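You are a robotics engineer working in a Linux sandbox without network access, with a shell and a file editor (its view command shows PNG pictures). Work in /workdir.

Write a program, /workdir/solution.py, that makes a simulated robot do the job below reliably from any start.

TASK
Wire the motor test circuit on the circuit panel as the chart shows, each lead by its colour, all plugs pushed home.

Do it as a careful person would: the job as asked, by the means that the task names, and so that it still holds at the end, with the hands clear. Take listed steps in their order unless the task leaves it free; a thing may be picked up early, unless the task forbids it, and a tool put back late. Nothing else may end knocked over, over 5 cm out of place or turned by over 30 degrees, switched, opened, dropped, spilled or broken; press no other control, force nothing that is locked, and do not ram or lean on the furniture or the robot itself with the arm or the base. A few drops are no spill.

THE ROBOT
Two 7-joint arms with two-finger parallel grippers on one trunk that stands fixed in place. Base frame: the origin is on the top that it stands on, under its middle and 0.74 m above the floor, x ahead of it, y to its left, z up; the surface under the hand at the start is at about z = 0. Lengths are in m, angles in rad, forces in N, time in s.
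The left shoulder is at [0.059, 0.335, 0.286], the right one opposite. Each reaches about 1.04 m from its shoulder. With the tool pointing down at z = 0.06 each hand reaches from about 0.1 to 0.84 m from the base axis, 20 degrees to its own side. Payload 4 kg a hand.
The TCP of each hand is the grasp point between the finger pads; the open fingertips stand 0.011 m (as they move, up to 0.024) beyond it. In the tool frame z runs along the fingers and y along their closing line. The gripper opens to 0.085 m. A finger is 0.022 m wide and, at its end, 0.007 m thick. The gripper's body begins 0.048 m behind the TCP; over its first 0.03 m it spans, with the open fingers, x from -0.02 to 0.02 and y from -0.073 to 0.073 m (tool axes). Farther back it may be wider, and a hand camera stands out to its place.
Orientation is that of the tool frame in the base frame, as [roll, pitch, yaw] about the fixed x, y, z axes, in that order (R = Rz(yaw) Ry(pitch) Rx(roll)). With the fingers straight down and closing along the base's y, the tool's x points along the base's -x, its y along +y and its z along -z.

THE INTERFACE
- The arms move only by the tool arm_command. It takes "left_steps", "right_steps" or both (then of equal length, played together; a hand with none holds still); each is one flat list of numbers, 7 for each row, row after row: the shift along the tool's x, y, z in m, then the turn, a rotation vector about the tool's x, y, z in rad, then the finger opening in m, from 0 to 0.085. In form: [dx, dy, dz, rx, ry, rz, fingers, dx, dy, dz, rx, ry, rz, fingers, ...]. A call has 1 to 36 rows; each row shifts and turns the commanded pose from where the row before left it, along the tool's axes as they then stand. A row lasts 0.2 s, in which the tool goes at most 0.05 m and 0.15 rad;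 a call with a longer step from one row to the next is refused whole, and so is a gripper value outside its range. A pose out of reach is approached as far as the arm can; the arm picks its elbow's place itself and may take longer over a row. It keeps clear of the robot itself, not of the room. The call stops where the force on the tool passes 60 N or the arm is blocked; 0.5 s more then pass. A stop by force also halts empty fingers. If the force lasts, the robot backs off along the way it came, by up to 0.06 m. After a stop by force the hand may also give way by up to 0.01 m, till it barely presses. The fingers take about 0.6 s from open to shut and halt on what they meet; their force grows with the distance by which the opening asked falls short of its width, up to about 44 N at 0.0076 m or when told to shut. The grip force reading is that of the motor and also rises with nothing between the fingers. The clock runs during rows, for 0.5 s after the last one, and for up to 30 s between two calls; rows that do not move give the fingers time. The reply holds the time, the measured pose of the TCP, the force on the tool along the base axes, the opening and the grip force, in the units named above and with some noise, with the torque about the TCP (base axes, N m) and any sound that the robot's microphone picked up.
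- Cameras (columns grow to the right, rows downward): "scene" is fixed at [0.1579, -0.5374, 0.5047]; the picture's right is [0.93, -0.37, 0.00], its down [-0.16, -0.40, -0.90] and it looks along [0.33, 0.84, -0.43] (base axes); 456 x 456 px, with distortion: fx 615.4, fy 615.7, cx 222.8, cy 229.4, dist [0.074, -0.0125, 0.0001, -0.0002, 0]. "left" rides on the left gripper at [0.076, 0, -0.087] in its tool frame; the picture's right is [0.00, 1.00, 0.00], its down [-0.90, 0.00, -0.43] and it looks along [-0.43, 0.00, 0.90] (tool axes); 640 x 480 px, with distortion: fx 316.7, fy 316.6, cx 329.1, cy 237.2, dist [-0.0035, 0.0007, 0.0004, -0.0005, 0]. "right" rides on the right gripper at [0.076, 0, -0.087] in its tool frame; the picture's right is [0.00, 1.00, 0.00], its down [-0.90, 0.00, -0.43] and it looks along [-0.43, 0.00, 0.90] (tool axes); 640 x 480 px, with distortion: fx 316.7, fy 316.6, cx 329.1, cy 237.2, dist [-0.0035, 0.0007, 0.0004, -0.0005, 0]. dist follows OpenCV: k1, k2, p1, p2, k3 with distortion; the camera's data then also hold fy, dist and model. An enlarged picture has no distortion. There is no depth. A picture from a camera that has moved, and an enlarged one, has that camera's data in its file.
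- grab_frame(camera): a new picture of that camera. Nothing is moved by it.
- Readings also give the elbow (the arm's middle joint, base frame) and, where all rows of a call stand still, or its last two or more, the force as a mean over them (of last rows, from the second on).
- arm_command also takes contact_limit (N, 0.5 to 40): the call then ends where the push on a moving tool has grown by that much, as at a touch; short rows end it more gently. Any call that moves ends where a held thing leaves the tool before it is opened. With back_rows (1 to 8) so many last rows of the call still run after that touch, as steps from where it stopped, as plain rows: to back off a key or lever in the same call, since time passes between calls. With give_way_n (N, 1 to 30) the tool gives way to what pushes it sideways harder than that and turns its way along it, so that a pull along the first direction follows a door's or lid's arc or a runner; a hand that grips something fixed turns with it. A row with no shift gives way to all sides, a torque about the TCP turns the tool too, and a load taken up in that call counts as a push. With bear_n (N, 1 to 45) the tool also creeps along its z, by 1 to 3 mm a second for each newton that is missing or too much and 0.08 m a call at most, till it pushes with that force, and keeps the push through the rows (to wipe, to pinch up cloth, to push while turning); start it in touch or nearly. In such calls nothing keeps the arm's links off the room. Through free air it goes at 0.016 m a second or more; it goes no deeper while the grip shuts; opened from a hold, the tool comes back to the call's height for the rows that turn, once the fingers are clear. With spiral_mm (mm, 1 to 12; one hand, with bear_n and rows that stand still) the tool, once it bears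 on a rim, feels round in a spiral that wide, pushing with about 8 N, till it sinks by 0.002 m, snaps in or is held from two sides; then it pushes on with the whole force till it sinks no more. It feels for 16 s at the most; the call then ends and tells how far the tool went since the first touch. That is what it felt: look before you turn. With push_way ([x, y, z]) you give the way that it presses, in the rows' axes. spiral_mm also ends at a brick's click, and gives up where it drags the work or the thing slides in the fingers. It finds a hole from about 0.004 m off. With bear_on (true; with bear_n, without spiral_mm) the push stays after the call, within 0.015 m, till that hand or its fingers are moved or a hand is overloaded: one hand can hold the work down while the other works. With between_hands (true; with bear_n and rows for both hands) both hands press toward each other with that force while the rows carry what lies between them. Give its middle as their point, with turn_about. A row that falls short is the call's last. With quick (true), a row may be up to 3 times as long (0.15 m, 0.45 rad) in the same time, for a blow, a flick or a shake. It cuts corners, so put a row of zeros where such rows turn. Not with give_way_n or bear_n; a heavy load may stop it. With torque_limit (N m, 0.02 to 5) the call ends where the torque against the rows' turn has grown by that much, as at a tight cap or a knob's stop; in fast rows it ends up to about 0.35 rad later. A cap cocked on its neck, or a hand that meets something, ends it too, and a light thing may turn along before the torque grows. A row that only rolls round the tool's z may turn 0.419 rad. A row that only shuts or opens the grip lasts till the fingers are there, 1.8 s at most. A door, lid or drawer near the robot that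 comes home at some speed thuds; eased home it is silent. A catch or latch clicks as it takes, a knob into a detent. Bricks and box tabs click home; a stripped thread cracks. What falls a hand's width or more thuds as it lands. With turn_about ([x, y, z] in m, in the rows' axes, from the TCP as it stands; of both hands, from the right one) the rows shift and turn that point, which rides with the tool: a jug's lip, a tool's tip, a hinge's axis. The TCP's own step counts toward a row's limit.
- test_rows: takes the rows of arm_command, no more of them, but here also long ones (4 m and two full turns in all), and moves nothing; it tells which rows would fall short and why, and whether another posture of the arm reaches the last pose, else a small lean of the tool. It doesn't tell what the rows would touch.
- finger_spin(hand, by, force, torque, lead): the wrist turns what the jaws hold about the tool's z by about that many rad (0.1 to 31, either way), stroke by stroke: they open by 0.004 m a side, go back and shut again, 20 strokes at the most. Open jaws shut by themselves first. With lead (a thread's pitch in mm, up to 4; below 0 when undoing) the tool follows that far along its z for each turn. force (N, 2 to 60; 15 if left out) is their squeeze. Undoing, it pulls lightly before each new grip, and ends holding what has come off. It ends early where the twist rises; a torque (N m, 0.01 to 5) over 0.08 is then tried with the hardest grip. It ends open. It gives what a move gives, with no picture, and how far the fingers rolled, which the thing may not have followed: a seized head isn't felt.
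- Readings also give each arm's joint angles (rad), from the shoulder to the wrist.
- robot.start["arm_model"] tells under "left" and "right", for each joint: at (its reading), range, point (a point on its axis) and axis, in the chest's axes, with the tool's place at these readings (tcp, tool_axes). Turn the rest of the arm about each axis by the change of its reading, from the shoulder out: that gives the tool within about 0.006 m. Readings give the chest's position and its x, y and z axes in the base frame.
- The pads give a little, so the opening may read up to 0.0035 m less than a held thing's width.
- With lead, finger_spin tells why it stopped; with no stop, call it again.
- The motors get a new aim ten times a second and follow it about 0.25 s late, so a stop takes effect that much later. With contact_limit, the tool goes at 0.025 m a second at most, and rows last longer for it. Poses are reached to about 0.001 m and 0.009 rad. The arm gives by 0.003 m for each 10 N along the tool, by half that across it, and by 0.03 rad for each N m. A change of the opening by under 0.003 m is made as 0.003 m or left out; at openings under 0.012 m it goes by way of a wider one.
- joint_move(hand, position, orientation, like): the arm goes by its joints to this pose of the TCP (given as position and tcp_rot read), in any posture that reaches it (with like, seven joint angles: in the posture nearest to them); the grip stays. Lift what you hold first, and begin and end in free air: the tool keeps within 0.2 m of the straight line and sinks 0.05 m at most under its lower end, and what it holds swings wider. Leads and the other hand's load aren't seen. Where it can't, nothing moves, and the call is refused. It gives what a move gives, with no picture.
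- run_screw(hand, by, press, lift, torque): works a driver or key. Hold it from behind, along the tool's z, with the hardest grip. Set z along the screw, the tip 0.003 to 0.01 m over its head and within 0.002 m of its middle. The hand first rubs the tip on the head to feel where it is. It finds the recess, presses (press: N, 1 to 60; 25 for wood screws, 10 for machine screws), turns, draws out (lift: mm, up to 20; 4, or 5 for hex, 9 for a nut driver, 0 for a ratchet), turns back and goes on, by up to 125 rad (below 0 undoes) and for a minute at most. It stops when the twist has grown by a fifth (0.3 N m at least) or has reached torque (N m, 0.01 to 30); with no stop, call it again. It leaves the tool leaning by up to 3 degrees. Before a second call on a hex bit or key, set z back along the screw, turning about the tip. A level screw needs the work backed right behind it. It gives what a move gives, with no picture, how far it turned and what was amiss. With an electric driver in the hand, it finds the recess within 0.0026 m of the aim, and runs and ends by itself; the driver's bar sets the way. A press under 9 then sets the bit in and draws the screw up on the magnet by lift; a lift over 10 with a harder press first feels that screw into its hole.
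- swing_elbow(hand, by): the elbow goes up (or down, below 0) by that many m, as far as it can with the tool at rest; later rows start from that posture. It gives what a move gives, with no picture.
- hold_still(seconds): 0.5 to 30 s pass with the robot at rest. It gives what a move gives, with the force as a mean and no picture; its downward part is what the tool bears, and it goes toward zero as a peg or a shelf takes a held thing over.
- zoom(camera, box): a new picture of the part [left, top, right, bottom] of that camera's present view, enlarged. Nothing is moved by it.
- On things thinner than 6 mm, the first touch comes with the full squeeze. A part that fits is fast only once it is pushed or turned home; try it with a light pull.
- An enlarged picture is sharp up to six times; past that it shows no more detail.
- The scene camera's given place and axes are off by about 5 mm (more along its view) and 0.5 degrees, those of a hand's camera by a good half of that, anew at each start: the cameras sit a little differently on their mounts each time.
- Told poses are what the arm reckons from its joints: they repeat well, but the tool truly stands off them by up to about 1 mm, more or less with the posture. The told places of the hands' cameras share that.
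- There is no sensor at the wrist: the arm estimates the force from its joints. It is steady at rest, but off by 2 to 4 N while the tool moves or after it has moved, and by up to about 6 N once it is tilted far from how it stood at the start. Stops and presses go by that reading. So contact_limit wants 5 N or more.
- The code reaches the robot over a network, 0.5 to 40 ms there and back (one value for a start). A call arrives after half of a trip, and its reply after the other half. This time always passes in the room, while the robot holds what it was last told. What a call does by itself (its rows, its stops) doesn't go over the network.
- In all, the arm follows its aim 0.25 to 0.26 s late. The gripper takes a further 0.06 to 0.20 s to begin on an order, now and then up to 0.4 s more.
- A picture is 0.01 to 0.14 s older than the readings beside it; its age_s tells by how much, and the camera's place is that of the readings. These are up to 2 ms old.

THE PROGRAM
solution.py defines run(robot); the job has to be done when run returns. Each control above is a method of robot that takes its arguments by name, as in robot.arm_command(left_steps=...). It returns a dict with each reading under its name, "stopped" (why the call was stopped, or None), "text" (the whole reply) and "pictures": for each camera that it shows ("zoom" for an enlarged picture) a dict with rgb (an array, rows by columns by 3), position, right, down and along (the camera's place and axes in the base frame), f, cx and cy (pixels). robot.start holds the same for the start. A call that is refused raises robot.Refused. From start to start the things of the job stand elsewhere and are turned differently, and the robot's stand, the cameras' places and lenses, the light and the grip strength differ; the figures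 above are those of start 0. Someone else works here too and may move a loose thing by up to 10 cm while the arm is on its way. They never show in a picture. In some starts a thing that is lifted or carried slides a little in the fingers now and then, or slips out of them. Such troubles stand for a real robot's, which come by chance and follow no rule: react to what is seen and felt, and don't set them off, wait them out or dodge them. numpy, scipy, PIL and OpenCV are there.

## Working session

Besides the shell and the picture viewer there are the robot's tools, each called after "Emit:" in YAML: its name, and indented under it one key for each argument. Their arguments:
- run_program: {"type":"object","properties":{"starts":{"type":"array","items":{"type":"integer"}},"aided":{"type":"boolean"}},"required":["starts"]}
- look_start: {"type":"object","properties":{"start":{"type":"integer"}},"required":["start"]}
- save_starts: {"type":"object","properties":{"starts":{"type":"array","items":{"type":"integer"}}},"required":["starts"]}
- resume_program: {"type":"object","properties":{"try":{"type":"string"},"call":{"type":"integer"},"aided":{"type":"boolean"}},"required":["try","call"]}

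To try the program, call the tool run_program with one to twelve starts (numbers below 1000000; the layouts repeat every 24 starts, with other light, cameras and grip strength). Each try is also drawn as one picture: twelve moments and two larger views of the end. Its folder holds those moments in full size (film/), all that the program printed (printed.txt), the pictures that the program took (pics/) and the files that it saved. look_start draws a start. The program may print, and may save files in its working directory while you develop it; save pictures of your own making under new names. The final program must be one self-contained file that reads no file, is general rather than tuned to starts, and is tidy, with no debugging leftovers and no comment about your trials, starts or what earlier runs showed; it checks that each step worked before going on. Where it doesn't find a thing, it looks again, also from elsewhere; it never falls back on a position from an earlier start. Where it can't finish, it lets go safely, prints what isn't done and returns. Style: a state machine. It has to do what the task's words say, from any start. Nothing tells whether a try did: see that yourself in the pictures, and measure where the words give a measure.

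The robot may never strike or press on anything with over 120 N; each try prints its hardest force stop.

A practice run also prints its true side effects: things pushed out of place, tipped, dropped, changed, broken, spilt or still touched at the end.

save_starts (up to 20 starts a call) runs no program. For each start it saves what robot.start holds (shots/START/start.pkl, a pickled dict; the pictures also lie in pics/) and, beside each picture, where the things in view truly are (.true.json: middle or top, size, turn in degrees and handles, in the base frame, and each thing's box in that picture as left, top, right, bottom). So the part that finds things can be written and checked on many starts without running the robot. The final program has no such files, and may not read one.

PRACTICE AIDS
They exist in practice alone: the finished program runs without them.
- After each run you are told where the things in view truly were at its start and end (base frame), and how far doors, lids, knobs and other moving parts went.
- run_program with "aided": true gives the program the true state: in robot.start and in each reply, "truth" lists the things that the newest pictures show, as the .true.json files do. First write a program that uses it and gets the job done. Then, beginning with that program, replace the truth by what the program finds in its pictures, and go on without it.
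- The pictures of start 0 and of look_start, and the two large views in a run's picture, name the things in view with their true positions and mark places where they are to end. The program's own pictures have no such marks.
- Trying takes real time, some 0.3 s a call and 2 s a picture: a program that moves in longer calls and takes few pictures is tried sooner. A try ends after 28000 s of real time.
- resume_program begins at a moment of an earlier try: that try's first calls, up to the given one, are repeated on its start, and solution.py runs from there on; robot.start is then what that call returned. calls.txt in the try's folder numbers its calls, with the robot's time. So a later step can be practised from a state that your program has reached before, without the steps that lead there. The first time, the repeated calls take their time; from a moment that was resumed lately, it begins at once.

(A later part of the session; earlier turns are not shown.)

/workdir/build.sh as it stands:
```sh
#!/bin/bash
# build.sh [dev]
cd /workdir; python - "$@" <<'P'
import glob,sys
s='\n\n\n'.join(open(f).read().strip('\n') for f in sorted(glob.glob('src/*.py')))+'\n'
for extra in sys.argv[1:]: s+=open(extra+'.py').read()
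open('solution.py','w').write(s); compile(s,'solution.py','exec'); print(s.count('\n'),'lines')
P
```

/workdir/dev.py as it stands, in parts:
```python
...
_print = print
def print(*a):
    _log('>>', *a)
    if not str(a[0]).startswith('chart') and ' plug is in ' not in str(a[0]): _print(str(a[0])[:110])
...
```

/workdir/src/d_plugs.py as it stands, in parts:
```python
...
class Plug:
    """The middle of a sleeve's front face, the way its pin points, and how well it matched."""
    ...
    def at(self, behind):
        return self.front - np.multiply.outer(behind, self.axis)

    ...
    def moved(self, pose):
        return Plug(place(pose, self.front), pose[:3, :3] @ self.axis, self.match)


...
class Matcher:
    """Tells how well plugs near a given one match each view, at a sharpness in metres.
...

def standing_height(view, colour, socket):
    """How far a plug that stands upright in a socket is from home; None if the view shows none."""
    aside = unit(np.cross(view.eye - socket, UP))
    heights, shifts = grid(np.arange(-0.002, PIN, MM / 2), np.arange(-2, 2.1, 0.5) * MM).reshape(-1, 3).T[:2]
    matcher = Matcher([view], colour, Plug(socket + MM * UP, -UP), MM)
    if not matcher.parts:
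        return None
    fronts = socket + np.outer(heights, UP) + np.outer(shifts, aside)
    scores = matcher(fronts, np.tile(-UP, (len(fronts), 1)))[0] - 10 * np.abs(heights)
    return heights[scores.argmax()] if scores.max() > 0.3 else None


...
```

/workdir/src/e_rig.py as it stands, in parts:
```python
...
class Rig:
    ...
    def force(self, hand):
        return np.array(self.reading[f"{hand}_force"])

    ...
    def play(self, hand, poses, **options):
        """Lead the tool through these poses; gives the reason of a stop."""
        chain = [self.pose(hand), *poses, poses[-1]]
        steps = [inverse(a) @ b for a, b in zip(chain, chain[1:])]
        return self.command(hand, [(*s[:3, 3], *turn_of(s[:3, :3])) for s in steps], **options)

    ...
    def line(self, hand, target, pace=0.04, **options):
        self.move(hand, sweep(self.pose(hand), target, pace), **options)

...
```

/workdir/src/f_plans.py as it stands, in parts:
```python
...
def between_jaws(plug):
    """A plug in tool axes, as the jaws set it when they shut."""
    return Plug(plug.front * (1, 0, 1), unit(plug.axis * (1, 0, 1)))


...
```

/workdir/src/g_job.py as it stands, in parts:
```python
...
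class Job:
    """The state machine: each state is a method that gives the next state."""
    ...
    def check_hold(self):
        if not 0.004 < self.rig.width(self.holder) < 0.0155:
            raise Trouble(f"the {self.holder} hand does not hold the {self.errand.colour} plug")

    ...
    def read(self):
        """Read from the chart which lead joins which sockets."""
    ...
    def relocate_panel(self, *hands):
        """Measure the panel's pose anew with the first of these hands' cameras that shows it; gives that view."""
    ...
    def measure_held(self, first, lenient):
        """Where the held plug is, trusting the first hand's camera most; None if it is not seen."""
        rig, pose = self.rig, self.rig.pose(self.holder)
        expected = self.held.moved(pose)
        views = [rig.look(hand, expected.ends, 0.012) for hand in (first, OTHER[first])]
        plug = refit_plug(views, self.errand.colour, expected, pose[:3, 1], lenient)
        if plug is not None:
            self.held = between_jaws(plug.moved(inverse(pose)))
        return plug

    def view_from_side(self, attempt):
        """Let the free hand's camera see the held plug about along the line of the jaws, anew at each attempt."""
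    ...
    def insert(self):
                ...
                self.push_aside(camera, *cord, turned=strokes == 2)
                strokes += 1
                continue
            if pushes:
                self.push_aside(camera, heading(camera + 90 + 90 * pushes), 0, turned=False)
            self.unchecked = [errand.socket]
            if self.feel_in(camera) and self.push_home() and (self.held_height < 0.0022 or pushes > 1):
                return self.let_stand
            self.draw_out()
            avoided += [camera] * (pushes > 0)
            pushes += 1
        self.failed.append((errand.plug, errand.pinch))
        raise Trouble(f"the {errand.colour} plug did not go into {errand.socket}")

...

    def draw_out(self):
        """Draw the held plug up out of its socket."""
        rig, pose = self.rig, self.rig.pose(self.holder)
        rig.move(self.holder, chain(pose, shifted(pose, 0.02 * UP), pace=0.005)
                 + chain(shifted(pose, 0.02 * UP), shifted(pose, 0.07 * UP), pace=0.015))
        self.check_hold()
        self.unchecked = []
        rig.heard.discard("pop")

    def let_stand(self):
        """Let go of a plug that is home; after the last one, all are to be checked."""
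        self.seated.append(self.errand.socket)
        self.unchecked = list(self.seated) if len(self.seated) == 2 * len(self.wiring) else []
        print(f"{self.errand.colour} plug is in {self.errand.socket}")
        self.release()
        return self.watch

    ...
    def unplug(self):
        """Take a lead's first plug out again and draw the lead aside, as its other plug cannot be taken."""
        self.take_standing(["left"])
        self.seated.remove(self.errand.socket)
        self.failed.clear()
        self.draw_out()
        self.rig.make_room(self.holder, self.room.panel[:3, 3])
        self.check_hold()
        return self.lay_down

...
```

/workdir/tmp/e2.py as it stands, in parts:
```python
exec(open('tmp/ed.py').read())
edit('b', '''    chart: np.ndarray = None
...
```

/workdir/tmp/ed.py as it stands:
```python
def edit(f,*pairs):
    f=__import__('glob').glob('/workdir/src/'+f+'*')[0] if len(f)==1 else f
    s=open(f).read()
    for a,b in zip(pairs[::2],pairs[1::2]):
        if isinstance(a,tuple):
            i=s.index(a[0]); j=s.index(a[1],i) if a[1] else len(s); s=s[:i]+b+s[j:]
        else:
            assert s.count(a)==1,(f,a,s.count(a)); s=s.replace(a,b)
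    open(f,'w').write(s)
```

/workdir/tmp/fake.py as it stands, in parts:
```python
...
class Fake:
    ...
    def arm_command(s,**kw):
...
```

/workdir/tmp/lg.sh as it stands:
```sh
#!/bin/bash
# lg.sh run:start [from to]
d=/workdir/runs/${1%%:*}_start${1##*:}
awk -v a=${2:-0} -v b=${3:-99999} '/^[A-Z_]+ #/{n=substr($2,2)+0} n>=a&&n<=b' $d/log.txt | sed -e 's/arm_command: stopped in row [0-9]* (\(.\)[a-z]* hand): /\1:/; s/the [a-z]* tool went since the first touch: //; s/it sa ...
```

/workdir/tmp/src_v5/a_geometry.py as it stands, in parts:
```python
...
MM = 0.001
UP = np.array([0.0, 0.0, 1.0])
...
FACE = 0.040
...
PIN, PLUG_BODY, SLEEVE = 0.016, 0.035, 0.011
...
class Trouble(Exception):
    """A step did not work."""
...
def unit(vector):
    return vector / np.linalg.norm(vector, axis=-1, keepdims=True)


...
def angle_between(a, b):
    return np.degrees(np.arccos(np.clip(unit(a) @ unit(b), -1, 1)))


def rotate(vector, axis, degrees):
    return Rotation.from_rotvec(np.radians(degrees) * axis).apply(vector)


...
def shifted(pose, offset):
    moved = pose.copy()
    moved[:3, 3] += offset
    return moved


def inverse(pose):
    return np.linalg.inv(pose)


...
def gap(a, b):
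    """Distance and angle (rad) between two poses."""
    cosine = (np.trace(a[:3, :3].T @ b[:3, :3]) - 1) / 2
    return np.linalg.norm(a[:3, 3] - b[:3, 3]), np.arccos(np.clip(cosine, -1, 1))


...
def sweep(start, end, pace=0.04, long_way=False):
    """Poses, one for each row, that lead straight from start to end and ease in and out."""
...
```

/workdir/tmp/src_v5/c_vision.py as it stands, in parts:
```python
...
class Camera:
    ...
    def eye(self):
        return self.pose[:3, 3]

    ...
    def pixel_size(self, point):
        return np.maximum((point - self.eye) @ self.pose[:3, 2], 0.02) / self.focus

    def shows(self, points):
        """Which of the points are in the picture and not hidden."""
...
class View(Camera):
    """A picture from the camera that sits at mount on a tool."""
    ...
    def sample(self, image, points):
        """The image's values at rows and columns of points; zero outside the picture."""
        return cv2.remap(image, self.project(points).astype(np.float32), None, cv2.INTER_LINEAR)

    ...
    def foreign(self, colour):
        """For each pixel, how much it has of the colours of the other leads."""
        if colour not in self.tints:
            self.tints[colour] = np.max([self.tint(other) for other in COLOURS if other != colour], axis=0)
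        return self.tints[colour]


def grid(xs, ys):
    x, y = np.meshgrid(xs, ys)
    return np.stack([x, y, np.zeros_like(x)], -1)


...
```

```bash
cd /workdir && export OMP_NUM_THREADS=1 OPENBLAS_NUM_THREADS=1 && python tmp/t53.py "[dict(k1=8,k2=1.5)]" v; sed -n 110,200p src/f_plans.py
```

```text
027:35 49 blue [ 0.   11.84  0.22  1.    0.41 14.  ]
027:29 359 green [16.   -4.08  0.87  5.    0.81  5.  ]
027:39 282 red [ 21.     0.75  19.28   1.     0.79 -22.  ]
027:43 360 yellow [41.   -4.07 -0.09  5.    0.64  4.  ]
024:37 239 red [46.    6.91  0.95  1.    0.35 -6.  ]
024:47 122 blue [50.    2.39  4.66  0.    0.32  7.  ]
024:47 164 blue [51.   -3.94  3.98  5.    0.35  8.  ]
024:47 263 yellow [53.   -0.43 22.52  1.   -0.01 24.  ]
026:47 663 blue [ 58.     2.26  20.26   2.     0.31 -18.  ]
021:13 48 yellow [71.    3.87  4.87  2.    0.19  1.  ]
021:16 377 green [85.    1.71 20.31  1.   -0.11 24.  ]
021:18 120 red [ 97.    -1.13  21.78   3.     0.35 -23.  ]
021:21 213 yellow [114.     0.79   2.69   2.     0.78  -2.  ]
021:22 276 red [122.    -4.58   0.41   6.     0.58   5.  ]
{'k1': 8, 'k2': 1.5} 134 [ 1.2  2.   3.5  4.1 11.8] [ 0.6  1.2  2.  19.3 22.5] [0.19 0.28 0.53 0.81]
    return abs(np.degrees(np.unwrap(np.radians(turns))[-1]))


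@dataclass
class Meeting:
    """How a plug changes hands: the giver's path and the taker's grip."""
    path: list
    takeover: Takeover


class Planner:
    """Finds moves that the arms can make, without moving them."""

    def __init__(self, rig):
        self.rig, self.room = rig, rig.room

    def reach_down(self, stance, grip, other):
        """The path to over a grip near the table, and the stance when lifted again; or None."""
        rig, top = self.rig, raised(grip @ HOVER)
        if not rig.arms[stance.hand].within_reach(np.array([grip, grip @ HOVER, top])).all():
            return None
        if rig.clearance([grip], other, None) < 0 or not (found := rig.route(stance, top, other)):
            return None
        lifted = rig.trace(found[1], chain(top, grip @ HOVER, grip, grip @ HOVER, top), other)
        return lifted and (found[0] + chain(top, grip @ HOVER), lifted)

    def shoving(self, stance, pinch, plug, away, other, seated):
        """The poses in which shut fingertips, a little off its line, push a plug back by its pin; or None."""
        axis = across(plug.axis, UP)
        ahead = plug.front + (PIN + BITE + 0.006) * axis + 0.004 * away
        ahead[2] = SLEEVE / 2 + FACE * (plug.front[2] > FACE)
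        start = Pinch(pinch.hand, pinch.side, pinch.lean, 0, 0, BITE).pose(Plug(ahead, axis), self.room)
        for length in (0.05, 0.035, 0.022) if start is not None else ():
            stroke = [start, *sweep(start, shifted(start, -length * axis), 0.005)]
            path = chain(stance.pose, start @ HOVER, start, stroke[-1], stroke[-1] @ HOVER, pace=0.02)
            if plug_clearance(path, seated) > 0.002 and self.rig.trace(stance, path, other):
                return stroke
        return None

    def upright(self, held, socket, height, camera):
        """The tool's pose that holds a plug's front face so high over a socket, its camera at an azimuth."""
        wanted = frame(self.room.socket(socket) + height * UP, -UP, heading(camera))
        return wanted @ inverse(frame(held.front, held.axis, heading(0)))

    def insertion(self, stance, held, socket, seated, other, leash, tried=()):
        """The path to over a socket and the camera's azimuth there, or None.

        The cord leaves the fingers opposite the camera. It should go off the panel, toward the
        rest of the lead if that still lies beside the panel, and not wind round the hand.
        """
        def cost(camera):
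            top = self.upright(held, socket, 0.075, camera)
            return (abs(camera - best) + 20 * (round(camera - best) % 30 > 0)
                    + 3 * (max(winding([top], leash[0]) - 95, 0) if leash else 0)
                    + 500 * sum(angle_between(heading(camera), heading(old)) < 45 for old in tried))

        outward = (0 if leash else -1, np.sign(SOCKETS[socket][1]), 0)
        best, wound = azimuth(-self.room.panel[:3, :3] @ outward), None
        for camera in sorted(best + np.arange(-165, 181, 15), key=cost):
            top, home = (self.upright(held, socket, height, camera) for height in (0.075, 0))
            if not self.rig.arms[stance.hand].within_reach(home) or plug_clearance([home], seated) < 0.002:
                continue
            found = self.rig.route(stance, top, other, leash)
            if found and self.rig.trace(found[1], chain(top, home, home @ HOVER), other):
                if not leash or winding([stance.pose, *found[0]], leash[0]) < 185:
                    return found[0], camera
                wound = wound or (found[0], camera)
        return wound

    def stroke(self, held, socket, camera, way, distance, seated):
        """The poses that draw the pin that way over a socket, just clear of the face, from before a cord on."""
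        poses, low = [], self.upright(held, socket, PIN + 0.0014, camera)
        for reach in np.arange(distance - 0.0055, 0.026, 0.002):
            pose, pin = shifted(low, reach * way), self.room.socket(socket) + reach * way + 0.007 * UP
            if (self.room.ground_distance(pin[None])[0] < 0.004 or plug_clearance([pose], seated) < MM
                    or any(np.linalg.norm(pin - plug.front) < 0.016 for plug in seated)):
                break
            poses.append(pose)
        return poses

    def meeting_frames(self, giver):
        """Plug frames for a handover, with x toward the taker's camera, and their costs."""
        edge = place(self.room.panel, (-PANEL_HALF[0], 0, 0))[1]
        sign = 1 if giver == "left" else -1
        x, y, z, turn, pitch, roll = np.array(list(itertools.product(
            (0.28, 0.32, 0.36, 0.40, 0.44), np.arange(-0.24, 0.121, 0.04), (0.17, 0.21),
            (-45, -20, 0, 20, 45), (10, 25, 40), (-45, -22, 0, 22, 45)))).T
        frames = np.tile(np.eye(4), (len(x), 1, 1))
        angles = np.column_stack([90 * sign + turn, 90 + pitch, 180 + roll])
        frames[:, :3, :3] = Rotation.from_euler("ZYZ", angles, degrees=True).as_matrix()
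        frames[:, :3, 3] = np.column_stack([x, edge + y, z])
```

```bash
cd /workdir && W=170 tmp/lg.sh 027:35 40 135 | cut -c1-170; grep -n "^11[0-9]\|^#11[0-9]\| 11[0-9] " runs/027_start35/calls.txt | cut -c1-260 | head -12
```

```text
INSERT#44 | held a2 d13 m 0.65 err [1.8 0. 1. ] | p16.7 | p16.5 | p16.5 | p16.5 | p16.5 | p16.3 | p16.5 | p16.5 | p16.4 | feel False cam -28 | held a7 d5 m 0.71 err [ 0.2
WATCH#119 | panel? [226. -79.] -102.9 | yellow SWITCH 1 [0.362 0.241 0.006] az -159 el 0 m 0.62 ('left', 1, 0, 0, 0, 0.007) True
APPROACH#126 | [0.361 0.24 0.006] az -160 el 0 m 0.59 err [ 0.8 -0.4 -0.5]
HAND_OVER#132 | meet (0, 20) | held a90 d0 m 0.69 err [ 0.6 -0.9 0.1]

110:110 190.5 s arm_command
111:111 192.7 s arm_command
112:112 194.8 s arm_command
113:113 196.9 s arm_command
114:114 199.1 s arm_command
115:115 202.0 s arm_command
116:116 203.0 s arm_command
117:117 209.8 s arm_command
118:118 210.7 s arm_command
119:119 212.1 s arm_command
1100:1100 1705.6 s zoom
1101:1101 1706.1 s zoom
```

```bash
cd /workdir && sed -n 1,153p src/e_rig.py
```

```text
# ---------------------------------------------------------------- moving

class Rig:
    """The robot's controls, with checks, and paths that keep clear of the room."""

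    def __init__(self, robot, room):
        self.robot, self.room, self.reading = robot, room, robot.start
        x, _, z = np.array(self.reading["chest axes"])
        chest = frame(self.reading["chest position"], z, x)
        self.arms = {hand: Arm(self.reading["arm_model"][hand], chest) for hand in OTHER}
        self.opening = {hand: min(self.width(hand), 0.085) for hand in OTHER}
        self.mount = {hand: CAMERA for hand in OTHER}
        self.caution = 0.02
        self.heard = set()

    def pose(self, hand):
        pose = motion(self.reading[f"{hand}_position"])
        pose[:3, :3] = Rotation.from_euler("xyz", self.reading[f"{hand}_tcp_rot"]).as_matrix()
        return pose

    def width(self, hand):
        return self.reading[f"{hand}_gripper_width"]

    def force(self, hand):
        return np.array(self.reading[f"{hand}_force"])

    def stance(self, hand):
        joints = np.array(self.reading[f"{hand}_joint angles"])
        tool, points, _ = self.arms[hand].forward(joints)
        return Stance(hand, joints, self.pose(hand), Arm.skeleton(tool, points))

    def command(self, hand, steps, **options):
        """Play rows of six numbers with the hand's opening; gives the reason of a stop."""
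        for first in range(0, len(steps), 36):
            rows = [float(v) for step in steps[first:first + 36] for v in (*step, self.opening[hand])]
            try:
                self.reading = self.robot.arm_command(**{f"{hand}_steps": rows}, **options)
            except self.robot.Refused as refusal:
                raise Trouble(f"the {hand} hand's move was refused: {refusal}") from refusal
            self.heard.update(word for line in self.reading["text"].splitlines() if line.startswith("heard")
                              for word in ("snap", "pop") if word in line)
            if self.reading["stopped"]:
                return self.reading["stopped"]
        return None

    def play(self, hand, poses, **options):
        """Lead the tool through these poses; gives the reason of a stop."""
        chain = [self.pose(hand), *poses, poses[-1]]
        steps = [inverse(a) @ b for a, b in zip(chain, chain[1:])]
        return self.command(hand, [(*s[:3, 3], *turn_of(s[:3, :3])) for s in steps], **options)

    def paced(self, hand, poses):
        """A path with more poses where a joint would have to turn so fast that the elbow takes another way."""
        joints, path = self.stance(hand).joints, [self.pose(hand)]
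        for pose in poses:
            before, joints = joints, (self.arms[hand].follow(joints, [pose], strict=False) or [joints])[0]
            step, count = inverse(path[-1]) @ pose, int(np.abs(joints - before).max() / 0.165) + 1
            path += [path[-1] @ motion(share * step[:3, 3], share * turn_of(step[:3, :3]))
                     for share in np.arange(1, count + 1) / count]
        return path[1:]

    def sure_part(self, hand, poses):
        """How many of these poses can be played before the elbow, which picks its own way, could meet a wall."""
        stance = self.stance(hand)
        if not (followed := self.arms[hand].follow(stance.joints, poses, strict=False)):
            return len(poses)
        elbows = np.vstack([stance.skeleton[ELBOW], followed[1][:, ELBOW]])
        doubt = np.minimum(0.2 * np.cumsum(np.linalg.norm(np.diff(elbows, axis=0), axis=1)), 0.035)
        free = self.room.side_distance(elbows) - LINK_RADII[ELBOW]
        return int(np.logical_and.accumulate(free[1:] - doubt > min(0.004, free[0] - 0.004)).sum())

    def move(self, hand, poses, **options):
        """Play a path that has to be followed to its end, in parts where the elbow has little room."""
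        poses = self.paced(hand, poses)
        while poses:
            if not (count := self.sure_part(hand, poses)):
                self.raise_elbow(hand)
                if not (count := self.sure_part(hand, poses)):
                    raise Trouble(f"the {hand} elbow has no room")
            self.arrive(hand, poses[:count], **options)
            poses = poses[count:]

    def arrive(self, hand, poses, **options):
        """Play a path and check that the hand got to its end; a blocked arm goes back a little."""
        path = [self.pose(hand), *poses]
        stopped = self.play(hand, poses, **options)
        misses = [gap(self.pose(hand), pose) @ np.array([1, 0.2]) for pose in path]
        if stopped and "blocked" in stopped:
            self.play(hand, chain(self.pose(hand), *path[max(np.argmin(misses) - 1, 0)::-1][:4]))
            self.caution = min(self.caution + 0.008, 0.05)
        elif not stopped and 0.004 < misses[-1] < 0.03:
            stopped = self.play(hand, poses[-1:], **options)
        distance, angle = gap(self.pose(hand), poses[-1])
        if stopped or distance > 0.006 or angle > 0.05:
            raise Trouble(f"the {hand} hand did not arrive ({stopped or 'it fell short'})")

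    def attempt(self, hand, poses):
        """Play a path that may be given up on the way; tells whether the hand got to its end."""
        try:
            self.move(hand, poses)
        except Trouble:
            return False
        return True

    def line(self, hand, target, pace=0.04, **options):
        self.move(hand, sweep(self.pose(hand), target, pace), **options)

    def trim(self, hand, target):
        """Take out what is left of the way to a pose that has to be exact."""
        distance, angle = gap(self.pose(hand), target)
        if distance > 0.5 * MM or angle > 0.008:
            self.line(hand, target, 0.01)

    def go(self, hand, target):
        """Travel through free air."""
        found = self.route(self.stance(hand), target, self.stance(OTHER[hand]))
        if not found:
            self.raise_elbow(hand)
            found = self.route(self.stance(hand), target, self.stance(OTHER[hand]))
        if not found:
            raise Trouble(f"the {hand} hand has no free way")
        self.move(hand, found[0])

    def grip(self, hand, opening):
        self.opening[hand] = opening
        self.command(hand, [np.zeros(6)] * 2)

    def unroll(self, hand):
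        """Bring back the shoulder of an empty hand's arm if it has rolled round toward its stops."""
        stance, other, arm = self.stance(hand), self.stance(OTHER[hand]), self.arms[hand]
        if abs(stance.joints[2]) < 1.3 or not self.opening[hand] or (joints := arm.unrolled(stance.joints)) is None:
            return
        way = [arm.forward(each)[:2] for each in np.linspace(stance.joints, joints, 24)]
        tools = [tool for tool, _ in way]
        if (max(gap(tool, stance.pose)[0] for tool in tools) < 0.15 and self.clearance(tools, other, 0.13).min() > 0
                and self.link_clearance(np.array([arm.skeleton(*each) for each in way]), other).min() > 0):
            with contextlib.suppress(self.robot.Refused):
                self.reading = self.robot.joint_move(hand=hand, position=(stance.pose[:3, 3] + 0.04 * UP).tolist(),
                                                     orientation=self.reading[f"{hand}_tcp_rot"], like=joints.tolist())

    def raise_elbow(self, hand):
        """Undo the elbow's drift to the side, as far as there is room."""
        self.unroll(hand)
        stance = self.stance(hand)
        skeletons = self.arms[hand].swing(stance.joints)
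        if len(skeletons):
            free = self.link_clearance(np.concatenate([stance.skeleton[None], skeletons]), self.stance(OTHER[hand]))
            free = free[1:] > min(free[0] - MM, 0.01)
            rise = skeletons[np.logical_and.accumulate(free), ELBOW, 2] - stance.skeleton[ELBOW, 2]
            if len(rise) and rise[-1] > 0.012:
                with contextlib.suppress(self.robot.Refused):
                    self.reading = self.robot.swing_elbow(hand=hand, by=float(rise[-1]))
```

```bash
cd /workdir && awk '/^INSERT #44/,/^WATCH #119/' runs/027_start35/log.txt | cut -c1-200 | grep -v "probe" | head -60; python - <<'P'
exec(open('/workdir/tmp/lib.py').read())
print(PIN,PLUG_BODY,FACE)
P
```

```text
INSERT #44 t=102
   panel [225.8 -79. ] -102.9
   held [ 2.9 37. ] ang 2 moved [-0.2 -0.4] 13 m 0.65 w 10.8 err [1.8 0.  1. ] tilt 77/1
  #53 arm_command: stopped in row 5 (right hand): the force on the tool changed []
  #56 arm_command: stopped in row 5 (right hand): the force on the tool changed []
  #58 arm_command: stopped in row 4 (right hand): the force on the tool changed []
  #60 arm_command: stopped in row 5 (right hand): the force on the tool changed []
  #62 arm_command: stopped in row 5 (right hand): the force on the tool changed []
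  #64 arm_command: stopped in row 4 (right hand): the force on the tool changed []
  #66 arm_command: stopped in row 5 (right hand): the force on the tool changed []
  #69 arm_command: stopped in row 5 (right hand): the force on the tool changed []
  #72 arm_command: stopped in row 5 (right hand): the force on the tool changed []
   feel False cam -28
   panel [225.7 -78.8] -102.9
   held [ 3.2 36.9] ang 7 moved [ 0.3 -0.1] 5 m 0.71 w 10.8 err [ 0.2 -0.3  1.1] tilt 85/15
   panel [226. -79.] -102.9
   held [ 3.3 37. ] ang 8 moved [0.1 0.1] 0 m 0.68 w 10.8 err [ 1.1 -0.6  0.9] tilt 90/9
   stroke
  #90 arm_command: stopped in row 5 (right hand): the force on the tool changed []
  #93 arm_command: stopped in row 4 (right hand): the force on the tool changed []
  #95 arm_command: stopped in row 6 (right hand): the force on the tool changed []
  #97 arm_command: stopped in row 5 (right hand): the force on the tool changed []
  #100 arm_command: stopped in row 5 (right hand): the force on the tool changed []
  #103 arm_command: stopped in row 5 (right hand): the force on the tool changed []
  #106 arm_command: stopped in row 5 (right hand): the force on the tool changed []
   feel True cam -28
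   home False n4 [-1.6  1.2  9.6] F [3.8 0.9 2. ]
  #117 arm_command: stopped in row 32 (right hand): the held thing left the tool []
>> insert: the right hand did not arrive (stopped in row 32 (right hand): the held thing left the tool; the commanded pose is now the measured one)
RECOVER #117 t=210
WATCH #119 t=212
INSERT #444 t=706
   panel? [226. -79.] -102.9
   panel? [226. -79.] -102.9
   part r29/35
   part r5/6
   panel? [226. -79.] -102.9
   panel? [226. -79.] -102.9
   panel? [226. -79.] -102.9
   part l18/38
   panel? [226. -79.] -102.9
   panel? [226. -79.] -102.9
   panel? [226. -79.] -102.9
   part r28/35
   part r5/7
   panel? [226. -79.] -102.9
   panel? [226. -79.] -102.9
   panel? [226. -79.] -102.9
   panel? [226. -79.] -102.9
   panel? [226. -79.] -102.9
   panel? [226. -79.] -102.9
   panel? [226. -79.] -102.9
   panel? [226. -79.] -102.9
   panel? [226. -79.] -102.9
   panel? [226. -79.] -102.9
   panel? [226. -79.] -102.9
   panel? [226. -79.] -102.9
   cpu 27
>> insert: the red plug did not go into BATTERY +
RECOVER #513 t=829
0.016 0.035 0.04
```

```bash
cd /workdir && cat > exp9.py <<'P'


def run(robot):
    r = robot.start
    def show(tag, r):
        _print(tag, np.round(r['right_position'], 4), np.round(r['right_tcp_rot'], 3), r['right_force'], r['right_wrist_torque'], r['right_gripper_width'], (r.get('stopped') or '')[:40], [l for l in r['text'].splitlines() if 'heard' in l])
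    show('start', r)
    for i in range(8):
        R = Rotation.from_euler('xyz', r['right_tcp_rot']).as_matrix()
        d = R.T @ np.array([0, 0, 0.004])
        r = robot.arm_command(right_steps=[*map(float, d), 0, 0, 0, 0] + [0] * 21)
        show(i, r)
    z = robot.grab_frame(camera='left')
    for t in z.get('truth') or []:
        if 'panel' in t['name'] or 'blue plug' in t['name']: _print(t)
P
./build.sh dev exp9
```

```text
2527 lines
```

Emit:
resume_program:
  try: "runs/027_start35"
  call: 114
  aided: true

```text
start 35: the program ran to its end; ended at 210 s after 9 calls; force stops 0; side effects: cp panel was pushed out of place; cp blue b is still touched; cp blue lead is still touched; picture: runs/028_start35/film.png
truly, at the start (base frame, m): red patch lead middle [0.346, 0.35, 0.002]; red plug middle [0.237, 0.331, 0.006], turned -72.0 degrees; red plug middle [0.247, 0.299, 0.006], turned -72.0 degrees; yellow patch lead middle [0.467, 0.297, 0.002]; yellow plug middle [0.358, 0.276, 0.006], turned -70.0 degrees; yellow plug middle [0.369, 0.244, 0.006], turned -70.0 degrees; blue patch lead middle [0.357, 0.207, 0.002]; blue plug middle [0.248, 0.195, 0.006], turned -75.0 degrees; blue plug middle [0.256, 0.162, 0.006], turned -75.0 degrees; green patch lead middle [0.438, 0.13, 0.002]; green plug middle [0.328, 0.141, 0.006], turned -87.0 degrees; green plug middle [0.33, 0.107, 0.006], turned -87.0 degrees; circuit panel middle [0.225, -0.079, 0.028], turned -103.0 degrees; wiring chart middle [0.542, -0.206, 0.133], turned -91.0 degrees
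truly, at the end (base frame, m): red patch lead middle [0.346, 0.35, 0.002]; red plug middle [0.237, 0.331, 0.006], turned -72.0 degrees; red plug middle [0.247, 0.299, 0.006], turned -72.0 degrees; yellow patch lead middle [0.467, 0.297, 0.002]; blue patch lead middle [0.203, -0.05, 0.08]; blue plug middle [0.156, -0.082, 0.086], turned 66.0 degrees; green patch lead middle [0.438, 0.13, 0.002]; green plug middle [0.328, 0.141, 0.006], turned -87.0 degrees; green plug middle [0.33, 0.107, 0.006], turned -87.0 degrees; circuit panel middle [0.216, -0.079, 0.044], turned -104.0 degrees; wiring chart middle [0.542, -0.206, 0.133], turned -91.0 degrees
start [ 0.164 -0.081  0.087] [ 3.128  0.155 -0.494] [3.8, 0.9, 2.0] [-0.14, 0.27, 0.15] 0.0108  []
0 [ 0.164 -0.082  0.087] [ 3.127  0.159 -0.496] [4.9, 2.7, -4.7] [-0.05, 0.04, 0.12] 0.0108  []
1 [ 0.164 -0.083  0.09 ] [ 3.126  0.157 -0.496] [5.2, 1.5, -7.1] [-0.01, -0.09, 0.11] 0.0108  []
2 [ 0.163 -0.084  0.093] [ 3.124  0.157 -0.496] [5.2, 0.7, -7.8] [0.09, 0.01, 0.09] 0.0108  []
3 [ 0.163 -0.084  0.098] [ 3.122  0.157 -0.496] [5.4, 0.5, -7.8] [0.06, 0.11, 0.04] 0.0108  []
4 [ 0.163 -0.084  0.102] [ 3.12   0.157 -0.498] [4.6, 0.4, -7.5] [-0.08, 0.21, 0.1] 0.0108  []
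5 [ 0.162 -0.084  0.106] [ 3.121  0.161 -0.496] [3.4, 0.2, -7.5] [-0.03, 0.08, 0.07] 0.0108  []
6 [ 0.162 -0.084  0.11 ] [ 3.119  0.161 -0.496] [2.6, 0.0, -7.5] [-0.12, -0.02, -0.04] 0.0108  []
7 [ 0.161 -0.083  0.115] [ 3.119  0.164 -0.494] [0.7, 0.2, -6.8] [-0.19, 0.15, 0.04] 0.0108  []
{'name': 'blue plug', 'centre': [0.243, 0.087, 0.022], 'size': [0.011, 0.011, 0.051], 'yaw': 164.0, 'tilt': 33, 'foot_top_z': [-0.003, 0.047]}
{'name': 'blue plug', 'centre': [0.156, -0.082, 0.086], 'size': [0.011, 0.011, 0.051], 'yaw': 66.0, 'tilt': 4, 'foot_top_z': [0.06, 0.112]}
{'name': 'circuit panel', 'centre': [0.216, -0.079, 0.044], 'size': [0.272, 0.198, 0.056], 'yaw': -104.0, 'tilt': 11, 'foot_top_z': [-0.003, 0.09]}
```

```bash
cd /workdir && grep -l "^UNPLUG" runs/*/log.txt; grep -h -A9 "^UNPLUG" runs/*/log.txt | cut -c1-150 | head -50; echo; grep -c "^PRESS" runs/*/log.txt | grep -v ":0"; grep -h "home False" runs/02*/log.txt; sed -n 1,47p src/a_geometry.py
```

```text
runs/021_start22/log.txt
runs/027_start40/log.txt
UNPLUG #117 t=253
   make room right
   panel [312.4 204.3] -101.5
  #124 arm_command:  ['heard: pop']
   make room left
LAY_DOWN #125 t=282
WATCH #129 t=298
   blue METER - [0.277 0.456 0.006] az 81 el 0 m 0.63 ('left', 1, 0, 8, 0, 0.007) True {'r': 2, 'y': 2, 'g': 2, 'b': 2}
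APPROACH #135 t=316
   [0.277 0.456 0.006] az 81 el 0 m 0.45 err [-0.7 -0.3 -0.5] tilt 0/90
--
UNPLUG #341 t=615
   make room right
   panel [252.2 177.7] -76.1
  #348 arm_command:  ['heard: pop']
   make room left
LAY_DOWN #349 t=645
WATCH #356 t=667
   panel? [252.2 177.7] -76.1
   green BATTERY - [0.331 0.425 0.006] az 150 el 0 m 0.37 ('left', 1, 0, 0, 0, 0.007) True {'g': 2}
APPROACH #362 t=684

runs/017_start11/log.txt:1
runs/018_start11/log.txt:1
runs/021_start21/log.txt:2
   home False [ 2.9  2.6 -3.7] F [-1.4 -9.3 28.9]
   home False [ 1.8  0.4 -7.5] F [-0.5 -8.3 32. ]
   home False [  9.    1.  -11.8] F [-1.6 -0.5  0.1]
   home False [ 0.7 -2.3 -6.7] F [-0.9 -3.9 31.5]
   home False [-1.1  2.3 -0.5] F [-3.  -7.7 29.6]
   home False n4 [-1.6  1.2  9.6] F [3.8 0.9 2. ]
   home False n4 [ 1.3  1.4 -5. ] F [5.5 9.9 2.7]
"""Wire the motor test circuit as the chart shows.

A plug lies flat but has to go in upright, so one hand picks it up by the front of
its sleeve, and the other takes it over from behind and pushes it into its socket.
"""
import contextlib
import functools
import heapq
import itertools
from dataclasses import dataclass, field

import cv2
import numpy as np
from scipy.optimize import least_squares
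from scipy.spatial.distance import cdist
from scipy.spatial.transform import Rotation

MM = 0.001
UP = np.array([0.0, 0.0, 1.0])
OTHER = {"left": "right", "right": "left"}

# The panel, in its own axes: x to its right, y to its far edge, z up from the table.
PANEL_HALF = np.array([0.136, 0.099])
FACE = 0.040
PARTS = ("BATTERY", "SWITCH", "LAMP", "BUZZER", "METER", "MOTOR")
SOCKETS = {
    f"{part} {('12' if part == 'SWITCH' else '+-')[pole]}": np.array(
        [0.0861 * (index % 3 - 1) + 0.034 * (pole - 0.5), (0.031, -0.061)[index // 3], FACE])
    for index, part in enumerate(PARTS) for pole in (0, 1)}
COLLAR = 0.0075
# Middle and half size of the part that belongs to each pair of sockets.
PART_PLACES = MM * np.array([(-86, 68, 30, 17), (0, 68, 16, 10), (86, 68, 8, 8),
                             (-86, -24, 13, 13), (0, -24, 27, 18), (86, -24, 17, 17)])

# The chart is a leaning card with a drawing of the panel; its origin is under its middle.
CHART_WIDTH, CHART_LENGTH, CHART_SLOPE = 0.42, 0.30, np.radians(62)
DRAWING_MIDDLE, DRAWING_SCALE = np.array([-0.0592, 0.1442, 0]), 1.106

PIN, PLUG_BODY, SLEEVE = 0.016, 0.035, 0.011
FINGERTIP = 0.024


class Trouble(Exception):
    """A step did not work."""


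# ---------------------------------------------------------------- geometry
```

```bash
cd /workdir && export OMP_NUM_THREADS=1 OPENBLAS_NUM_THREADS=1 && cp -r src tmp/src_v6 && python - <<'P'
exec(open('tmp/ed.py').read())
edit('d','''def standing_height(view, colour, socket):''','''def along_pin(view, plug, jaw_line):
    """A held plug, turned between the jaws to the line of its bare pin if a view from the side shows that."""
    if not view.shows(plug.at(np.array([-0.004, -0.014]))).all():
        return plug
    turns, half = np.arange(-15, 16), 8
    axes = np.array([rotate(plug.axis, jaw_line, turn) for turn in turns])
    sides = unit(np.cross(axes, plug.front - view.eye))
    along, aside = np.arange(3, 14.1, 0.5)[:, None, None] * MM, np.arange(-14, 15)[:, None] * MM / 4
    points = plug.front + along * axes[:, None, None] + aside * sides[:, None, None]
    smooth = cv2.GaussianBlur(view.rgb, (0, 0), 0.2 * MM / view.pixel_size(plug.front).item())
    strips = view.sample(smooth, points.reshape(-1, len(aside), 3)).reshape(points.shape)
    lengthwise, crosswise = (np.linalg.norm(np.gradient(strips, axis=axis), axis=-1) for axis in (1, 2))
    edge, rough = np.tanh(np.maximum(crosswise - lengthwise, 0) / 8).mean(1), np.tanh(lengthwise / 24).mean(1)
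    scores = np.max([np.sqrt(edge[:, at - half] * edge[:, at + half]) - 1.5 * rough[:, at - 6:at + 7].mean(1)
                     - 0.004 * (at - 14) ** 2 for at in range(9, 20)], axis=0) - 0.06 * np.log1p((turns / 8) ** 2)
    return Plug(plug.front, axes[scores.argmax()], plug.match) if scores.max() > 0.25 else plug


def standing_height(view, colour, socket):''')
edit('g','''        if plug is not None:
            self.held = between_jaws(plug.moved(inverse(pose)))
        return plug
''','''        if plug is not None:
            plug = along_pin(views[1], plug, pose[:3, 1]) if first == self.holder else plug
            self.held = between_jaws(plug.moved(inverse(pose)))
        return plug
''',
('''    def draw_out(self):''','''    def let_stand(self):'''),
'''    def draw_out(self):
        """Draw the held plug up out of its socket; if the panel comes along, it is set down again."""
        rig, hand, pose = self.rig, self.holder, self.rig.pose(self.holder)
        rig.line(hand, shifted(pose, 0.022 * UP), 0.005)
        if rig.force(hand)[2] < -4.5 and not self.relocate_panel(hand):
            rig.play(hand, sweep(rig.pose(hand), pose, 0.003))
            raise Trouble(f"the plug sticks in {self.errand.socket}")
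        rig.line(hand, shifted(pose, 0.07 * UP), 0.015)
        self.check_hold()
        self.unchecked = []
        rig.heard.discard("pop")

''',
'''        self.seated.remove(self.errand.socket)
        self.failed.clear()
        self.draw_out()
''','''        self.draw_out()
        self.seated.remove(self.errand.socket)
        self.failed.clear()
''')
P
cat > tmp/t54.py <<'P'
exec(open('/workdir/tmp/lib.py').read())
D=pickle.load(open('tmp/h1.pkl','rb'))+pickle.load(open('tmp/h2.pkl','rb'))
VS=[(View(p,t,np.eye(4),s),j) for p,t,s,j in pickle.load(open('tmp/h_views.pkl','rb'))]
tilt=lambda ax: np.degrees(np.arccos(min(-ax[2],1)))
res=[]
for i,((r,a,b,c,ex,p,t),(v,jaw)) in enumerate(zip(D,VS)):
    p=Plug(**p); q=along_pin(v,p,jaw); res.append((tilt(p.axis)-t['tilt'],tilt(q.axis)-t['tilt']))
    if max(map(abs,res[-1]))>3.5: print(i,r,b,c,np.round(res[-1],1))
res=abs(np.array(res)); print(np.percentile(res,[50,75,90,97,100],axis=0).T)
P
python tmp/t54.py; cat tmp/mkresume.py; cat resume.py | cut -c1-100
```

```text
0 027:35 49 blue [11.8  0.2]
1 027:35 78 blue [-3.6  1.4]
15 027:29 319 red [-4. -1.]
16 027:29 359 green [-4.1  0.9]
18 027:39 131 blue [-4. -4.]
21 027:39 282 red [ 0.8 12.3]
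41 027:43 360 yellow [-4.1 -0.1]
46 024:37 239 red [6.9 1. ]
50 024:47 122 blue [2.4 4.7]
51 024:47 164 blue [-3.9  4. ]
57 026:47 585 green [-3.8  2.2]
71 021:13 48 yellow [3.9 3.9]
91 021:17 249 red [-3.6  0.3]
92 021:17 369 red [-3.6  0.4]
122 021:22 276 red [-4.6  0.4]
[[ 1.162  1.988  3.462  4.069 11.839]
 [ 0.612  1.227  1.974  3.842 12.281]]
import sys,base64,glob
out=[]
for a in sys.argv[1:]:
    r,s,n=a.split(':'); d=glob.glob(f'/workdir/runs/{r}_start{s}')[0]
    out.append(base64.b64encode(open(f'{d}/state_{n}.pkl','rb').read()))
open('/workdir/resume.py','w').write('_RESUME = %r\n' % out)
_RESUME = [b'gASVqAgBAAAAAAB9lCiMA2pvYpR9lCiMBHJvb22UjAFAlIwEUm9vbZR9lCiMBXBhbmVslIwWbnVtcHkuX2NvcmU
```

```bash
cd /workdir && export OMP_NUM_THREADS=1 OPENBLAS_NUM_THREADS=1 && cat > tmp/t55.py <<'P'
exec(open('/workdir/tmp/lib.py').read())
D=pickle.load(open('tmp/h1.pkl','rb'))+pickle.load(open('tmp/h2.pkl','rb'))
VS=[(View(p,t,np.eye(4),s),j) for p,t,s,j in pickle.load(open('tmp/h_views.pkl','rb'))]
ims=[]
for i in (0,21,50,51,71,46):
    (r,a,b,c,ex,p,t),(v,jaw)=D[i],VS[i]
    p=Plug(**p); q=along_pin(v,p,jaw); side=unit(np.cross(p.axis,p.front-v.eye))
    g=grid(np.arange(-16,22,0.12)*MM,np.arange(-10,10,0.12)*MM); pts=p.front+g[...,:1]*p.axis+g[...,1:2]*side
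    im=np.ascontiguousarray(v.sample(v.rgb,pts)[...,::-1].astype(np.uint8)); ims.append(im)
    M=Matcher([v],c,p,0.0007)
    print(i,angle_between(p.axis,q.axis).round(),[max(M(np.array([x.front]),np.array([x.axis]),s)[0,0] for s in (0,)).round(2) for x in (p,q)],
      [M(x.front+np.arange(-8,9)[:,None]*0.25*MM*side,np.tile(x.axis,(17,1)))[0].max().round(2) for x in (p,q)])
cv2.imwrite('tmp/a.png',np.vstack([np.hstack(ims[:3]),np.hstack(ims[3:])]))
P
python tmp/t55.py
```

```text
0 14.0 [np.float64(0.65), np.float64(0.16)] [np.float64(0.65), np.float64(0.44)]
21 15.0 [np.float64(0.6), np.float64(0.1)] [np.float64(0.6), np.float64(0.17)]
50 7.0 [np.float64(-0.27), np.float64(-0.29)] [np.float64(0.21), np.float64(0.14)]
51 8.0 [np.float64(-0.23), np.float64(-0.25)] [np.float64(0.29), np.float64(0.28)]
71 0.0 [np.float64(-0.14), np.float64(-0.14)] [np.float64(-0.09), np.float64(-0.09)]
46 6.0 [np.float64(0.46), np.float64(0.17)] [np.float64(0.47), np.float64(0.21)]
```

View /workdir/tmp/a.png

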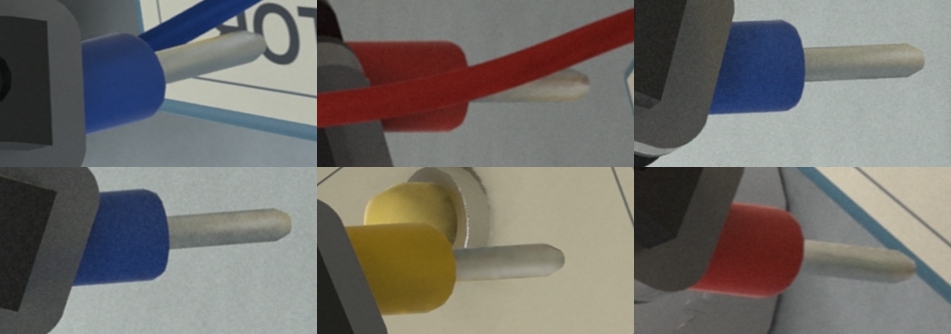

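```bash
cd /workdir && export OMP_NUM_THREADS=1 OPENBLAS_NUM_THREADS=1 && python - <<'P'
exec(open('tmp/ed.py').read())
edit('d',('def along_pin(view, plug, jaw_line):','def standing_height('),'''def along_pin(view, colour, plug, jaw_line):
    """A held plug, turned between the jaws to the line of its pin if a view from the side shows that.

    The pin is a smooth strip without a lead's colour between two straight edges.
    """
    if not view.shows(plug.at(np.array([-0.004, -0.014]))).all():
        return plug
    turns, half = np.arange(-15, 16), 8
    axes = np.array([rotate(plug.axis, jaw_line, turn) for turn in turns])
    sides = unit(np.cross(axes, plug.front - view.eye))
    along, aside = np.arange(3, 14.1, 0.5)[:, None, None] * MM, np.arange(-14, 15)[:, None] * MM / 4
    points = plug.front + along * axes[:, None, None] + aside * sides[:, None, None]
    smooth = cv2.GaussianBlur(view.rgb, (0, 0), 0.2 * MM / view.pixel_size(plug.front).item())
    strips, tint = (view.sample(image, points.reshape(-1, len(aside), 3)).reshape(*points.shape[:3], -1)
                    for image in (smooth, np.maximum(view.tint(colour), view.foreign(colour))))
    lengthwise, crosswise = (np.linalg.norm(np.gradient(strips, axis=axis), axis=-1) for axis in (1, 2))
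    edge = np.tanh(np.maximum(crosswise - lengthwise, 0) / 8).mean(1)
    flaws = (1.5 * np.tanh(lengthwise / 24) + (tint[..., 0] > 0.8)).mean(1)
    scores = np.max([np.sqrt(edge[:, at - half] * edge[:, at + half]) - flaws[:, at - 6:at + 7].mean(1)
                     - 0.004 * (at - 14) ** 2 for at in range(9, 20)], axis=0) - 0.06 * np.log1p((turns / 8) ** 2)
    return Plug(plug.front, axes[scores.argmax()], plug.match) if scores.max() > 0.25 else plug


''')
edit('g','''        if plug is not None:
            plug = along_pin(views[1], plug, pose[:3, 1]) if first == self.holder else plug
''','''        if plug is not None:
            if first == self.holder:
                plug = along_pin(views[1], self.errand.colour, plug, pose[:3, 1])
''')
P
sed -i 's/along_pin(v,p,jaw)/along_pin(v,c,p,jaw)/' tmp/t54.py; python tmp/t54.py
cat > exp9.py <<'P'


_run0 = run
_ins0 = Job.insert
def _first(self):
    Job.insert = _ins0
    self.held = Plug(np.array([0.0033, 0, 0.037]), np.array([np.sin(0.14), 0, np.cos(0.14)]))
    self.unchecked = [self.errand.socket]
    self.draw_out()
    return self.insert
_first.__name__ = 'insert'
Job.insert = _first
_ls = Job.let_stand
def _stop(self):
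    _ls(self); return None
_stop.__name__ = 'let_stand'
Job.let_stand = _stop
P
python tmp/mkresume.py 027:35:44; ./build.sh dev resume exp9
```

```text
0 027:35 49 blue [11.8  0.2]
1 027:35 78 blue [-3.6 -3.6]
15 027:29 319 red [-4. -1.]
16 027:29 359 green [-4.1  0.9]
18 027:39 131 blue [-4. -4.]
41 027:43 360 yellow [-4.1 -0.1]
46 024:37 239 red [6.9 1. ]
51 024:47 164 blue [-3.9 -3.9]
57 026:47 585 green [-3.8  2.2]
71 021:13 48 yellow [3.9 3.9]
91 021:17 249 red [-3.6  0.3]
92 021:17 369 red [-3.6  0.4]
122 021:22 276 red [-4.6  0.4]
[[ 1.162  1.988  3.462  4.069 11.839]
 [ 0.625  1.26   2.288  3.49   3.962]]
2558 lines
```

Emit:
resume_program:
  try: "runs/027_start35"
  call: 114
  aided: true

```text
start 35: the program ran to its end; ended at 298 s after 54 calls; force stops 0; side effects: none; picture: runs/029_start35/film.png
truly, at the start (base frame, m): red patch lead middle [0.346, 0.35, 0.002]; red plug middle [0.237, 0.331, 0.006], turned -72.0 degrees; red plug middle [0.247, 0.299, 0.006], turned -72.0 degrees; yellow patch lead middle [0.467, 0.297, 0.002]; yellow plug middle [0.358, 0.276, 0.006], turned -70.0 degrees; yellow plug middle [0.369, 0.244, 0.006], turned -70.0 degrees; blue patch lead middle [0.357, 0.207, 0.002]; blue plug middle [0.248, 0.195, 0.006], turned -75.0 degrees; blue plug middle [0.256, 0.162, 0.006], turned -75.0 degrees; green patch lead middle [0.438, 0.13, 0.002]; green plug middle [0.328, 0.141, 0.006], turned -87.0 degrees; green plug middle [0.33, 0.107, 0.006], turned -87.0 degrees; circuit panel middle [0.225, -0.079, 0.028], turned -103.0 degrees; wiring chart middle [0.542, -0.206, 0.133], turned -91.0 degrees
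truly, at the end (base frame, m): red patch lead middle [0.346, 0.35, 0.002]; red plug middle [0.237, 0.331, 0.006], turned -72.0 degrees; red plug middle [0.247, 0.299, 0.006], turned -72.0 degrees; yellow patch lead middle [0.467, 0.297, 0.002]; blue patch lead middle [0.181, -0.015, 0.058]; blue plug middle [0.206, 0.115, 0.013], turned -6.0 degrees; blue plug middle [0.132, -0.087, 0.05], turned -47.0 degrees; green patch lead middle [0.438, 0.13, 0.002]; green plug middle [0.328, 0.141, 0.006], turned -87.0 degrees; green plug middle [0.33, 0.107, 0.006], turned -87.0 degrees; circuit panel middle [0.194, -0.071, 0.028], turned -91.0 degrees; wiring chart middle [0.542, -0.206, 0.133], turned -91.0 degrees
not done: red plug in BATTERY +, red plug in SWITCH 2, yellow plug in SWITCH 1, yellow plug in METER +, green 
t=298 calls=98
```

```bash
cd /workdir && cut -c1-160 runs/029_start35/log.txt
```

```text
   panel [218.  -81.3] -104.4
INSERT #49 t=205
   panel? [218.  -81.3] -104.4
   panel? [218.  -81.3] -104.4
   panel? [218.  -81.3] -104.4
   panel? [218.  -81.3] -104.4
   panel [194.5 -71. ] -91.3
   panel [194.1 -71. ] -91.4
   held [-3.5 39.3] ang -8 moved [-6.8  2.3] 16 m 0.64 w 11.2 err [0.5 0.  0.7] tilt 75/14
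   panel [194.1 -71.3] -91.3
   held [-2.6 38.2] ang 4 moved [ 0.9 -1.1] 11 m 0.38 w 11.2 err [1.8 0.  1.6] tilt 79/2
   panel [194.1 -71.2] -91.3
   held [-3.4 39.1] ang -6 moved [-0.8  0.8] 10 m 0.67 w 11.2 err [ 1.  -0.6  1.5] tilt 80/10
   panel [194.5 -71.1] -91.3
   held [-2.9 38.5] ang -4 moved [ 0.5 -0.6] 2 m 0.71 w 11.2 err [0.7 1.  0.9] tilt 88/2
   probe 0.1 -0.4 12.3
   feel True cam -136
  #92 arm_command:  ['heard: snap']
   home True n2 [0.1 0.5 1.4] F [-1.3  2.6  0.4]
   cpu 10
LET_STAND #93 t=290
>> blue plug is in METER -
>> not done: red plug in BATTERY +, red plug in SWITCH 2, yellow plug in SWITCH 1, yellow plug in METER +, green plug in BATTERY -, green plug in MOTOR -, blue 
```

```bash
cd /workdir && python - <<'P'
exec(open('tmp/ed.py').read())
edit('g','''        rig, hand, pose = self.rig, self.holder, self.rig.pose(self.holder)
        rig.line(hand, shifted(pose, 0.022 * UP), 0.005)
        if rig.force(hand)[2] < -4.5 and not self.relocate_panel(hand):
''','''        rig, hand, pose, panel = self.rig, self.holder, self.rig.pose(self.holder), self.room.panel
        rig.line(hand, shifted(pose, 0.022 * UP), 0.005)
        if rig.force(hand)[2] < -4.5 and (not self.relocate_panel(hand) or gap(self.room.panel, panel)[0] > 0.002):
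''')
P
./build.sh dev resume exp9
```

```text
2558 lines
```

Emit:
resume_program:
  try: "runs/027_start35"
  call: 114
  aided: true

```text
start 35: the program ran to its end; ended at 377 s after 88 calls; force stops 0; side effects: none; picture: runs/030_start35/film.png
truly, at the start (base frame, m): red patch lead middle [0.346, 0.35, 0.002]; red plug middle [0.237, 0.331, 0.006], turned -72.0 degrees; red plug middle [0.247, 0.299, 0.006], turned -72.0 degrees; yellow patch lead middle [0.467, 0.297, 0.002]; yellow plug middle [0.358, 0.276, 0.006], turned -70.0 degrees; yellow plug middle [0.369, 0.244, 0.006], turned -70.0 degrees; blue patch lead middle [0.357, 0.207, 0.002]; blue plug middle [0.248, 0.195, 0.006], turned -75.0 degrees; blue plug middle [0.256, 0.162, 0.006], turned -75.0 degrees; green patch lead middle [0.438, 0.13, 0.002]; green plug middle [0.328, 0.141, 0.006], turned -87.0 degrees; green plug middle [0.33, 0.107, 0.006], turned -87.0 degrees; circuit panel middle [0.225, -0.079, 0.028], turned -103.0 degrees; wiring chart middle [0.542, -0.206, 0.133], turned -91.0 degrees
truly, at the end (base frame, m): red patch lead middle [0.346, 0.35, 0.002]; red plug middle [0.237, 0.331, 0.006], turned -72.0 degrees; red plug middle [0.247, 0.299, 0.006], turned -72.0 degrees; yellow patch lead middle [0.225, -0.021, 0.066]; yellow plug middle [0.275, 0.112, 0.013], turned 144.0 degrees; yellow plug middle [0.249, -0.068, 0.051], turned 58.0 degrees; blue patch lead middle [0.34, 0.03, 0.035]; blue plug middle [0.419, 0.185, 0.006], turned 164.0 degrees; blue plug middle [0.21, -0.012, 0.046], turned -144.0 degrees; green patch lead middle [0.438, 0.13, 0.002]; green plug middle [0.328, 0.138, 0.006], turned -84.0 degrees; green plug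 middle [0.33, 0.107, 0.006], turned -87.0 degrees; circuit panel middle [0.214, -0.076, 0.028], turned -104.0 degrees; wiring chart middle [0.542, -0.206, 0.133], turned -91.0 degrees
insert: the plug sticks in METER -
hand_over: the hands cannot meet
not done: red plug in BATTERY +, red plug in SWITCH 2, yellow plug in METER +, green plug in BATTERY -, green 
t=377 calls=132
```

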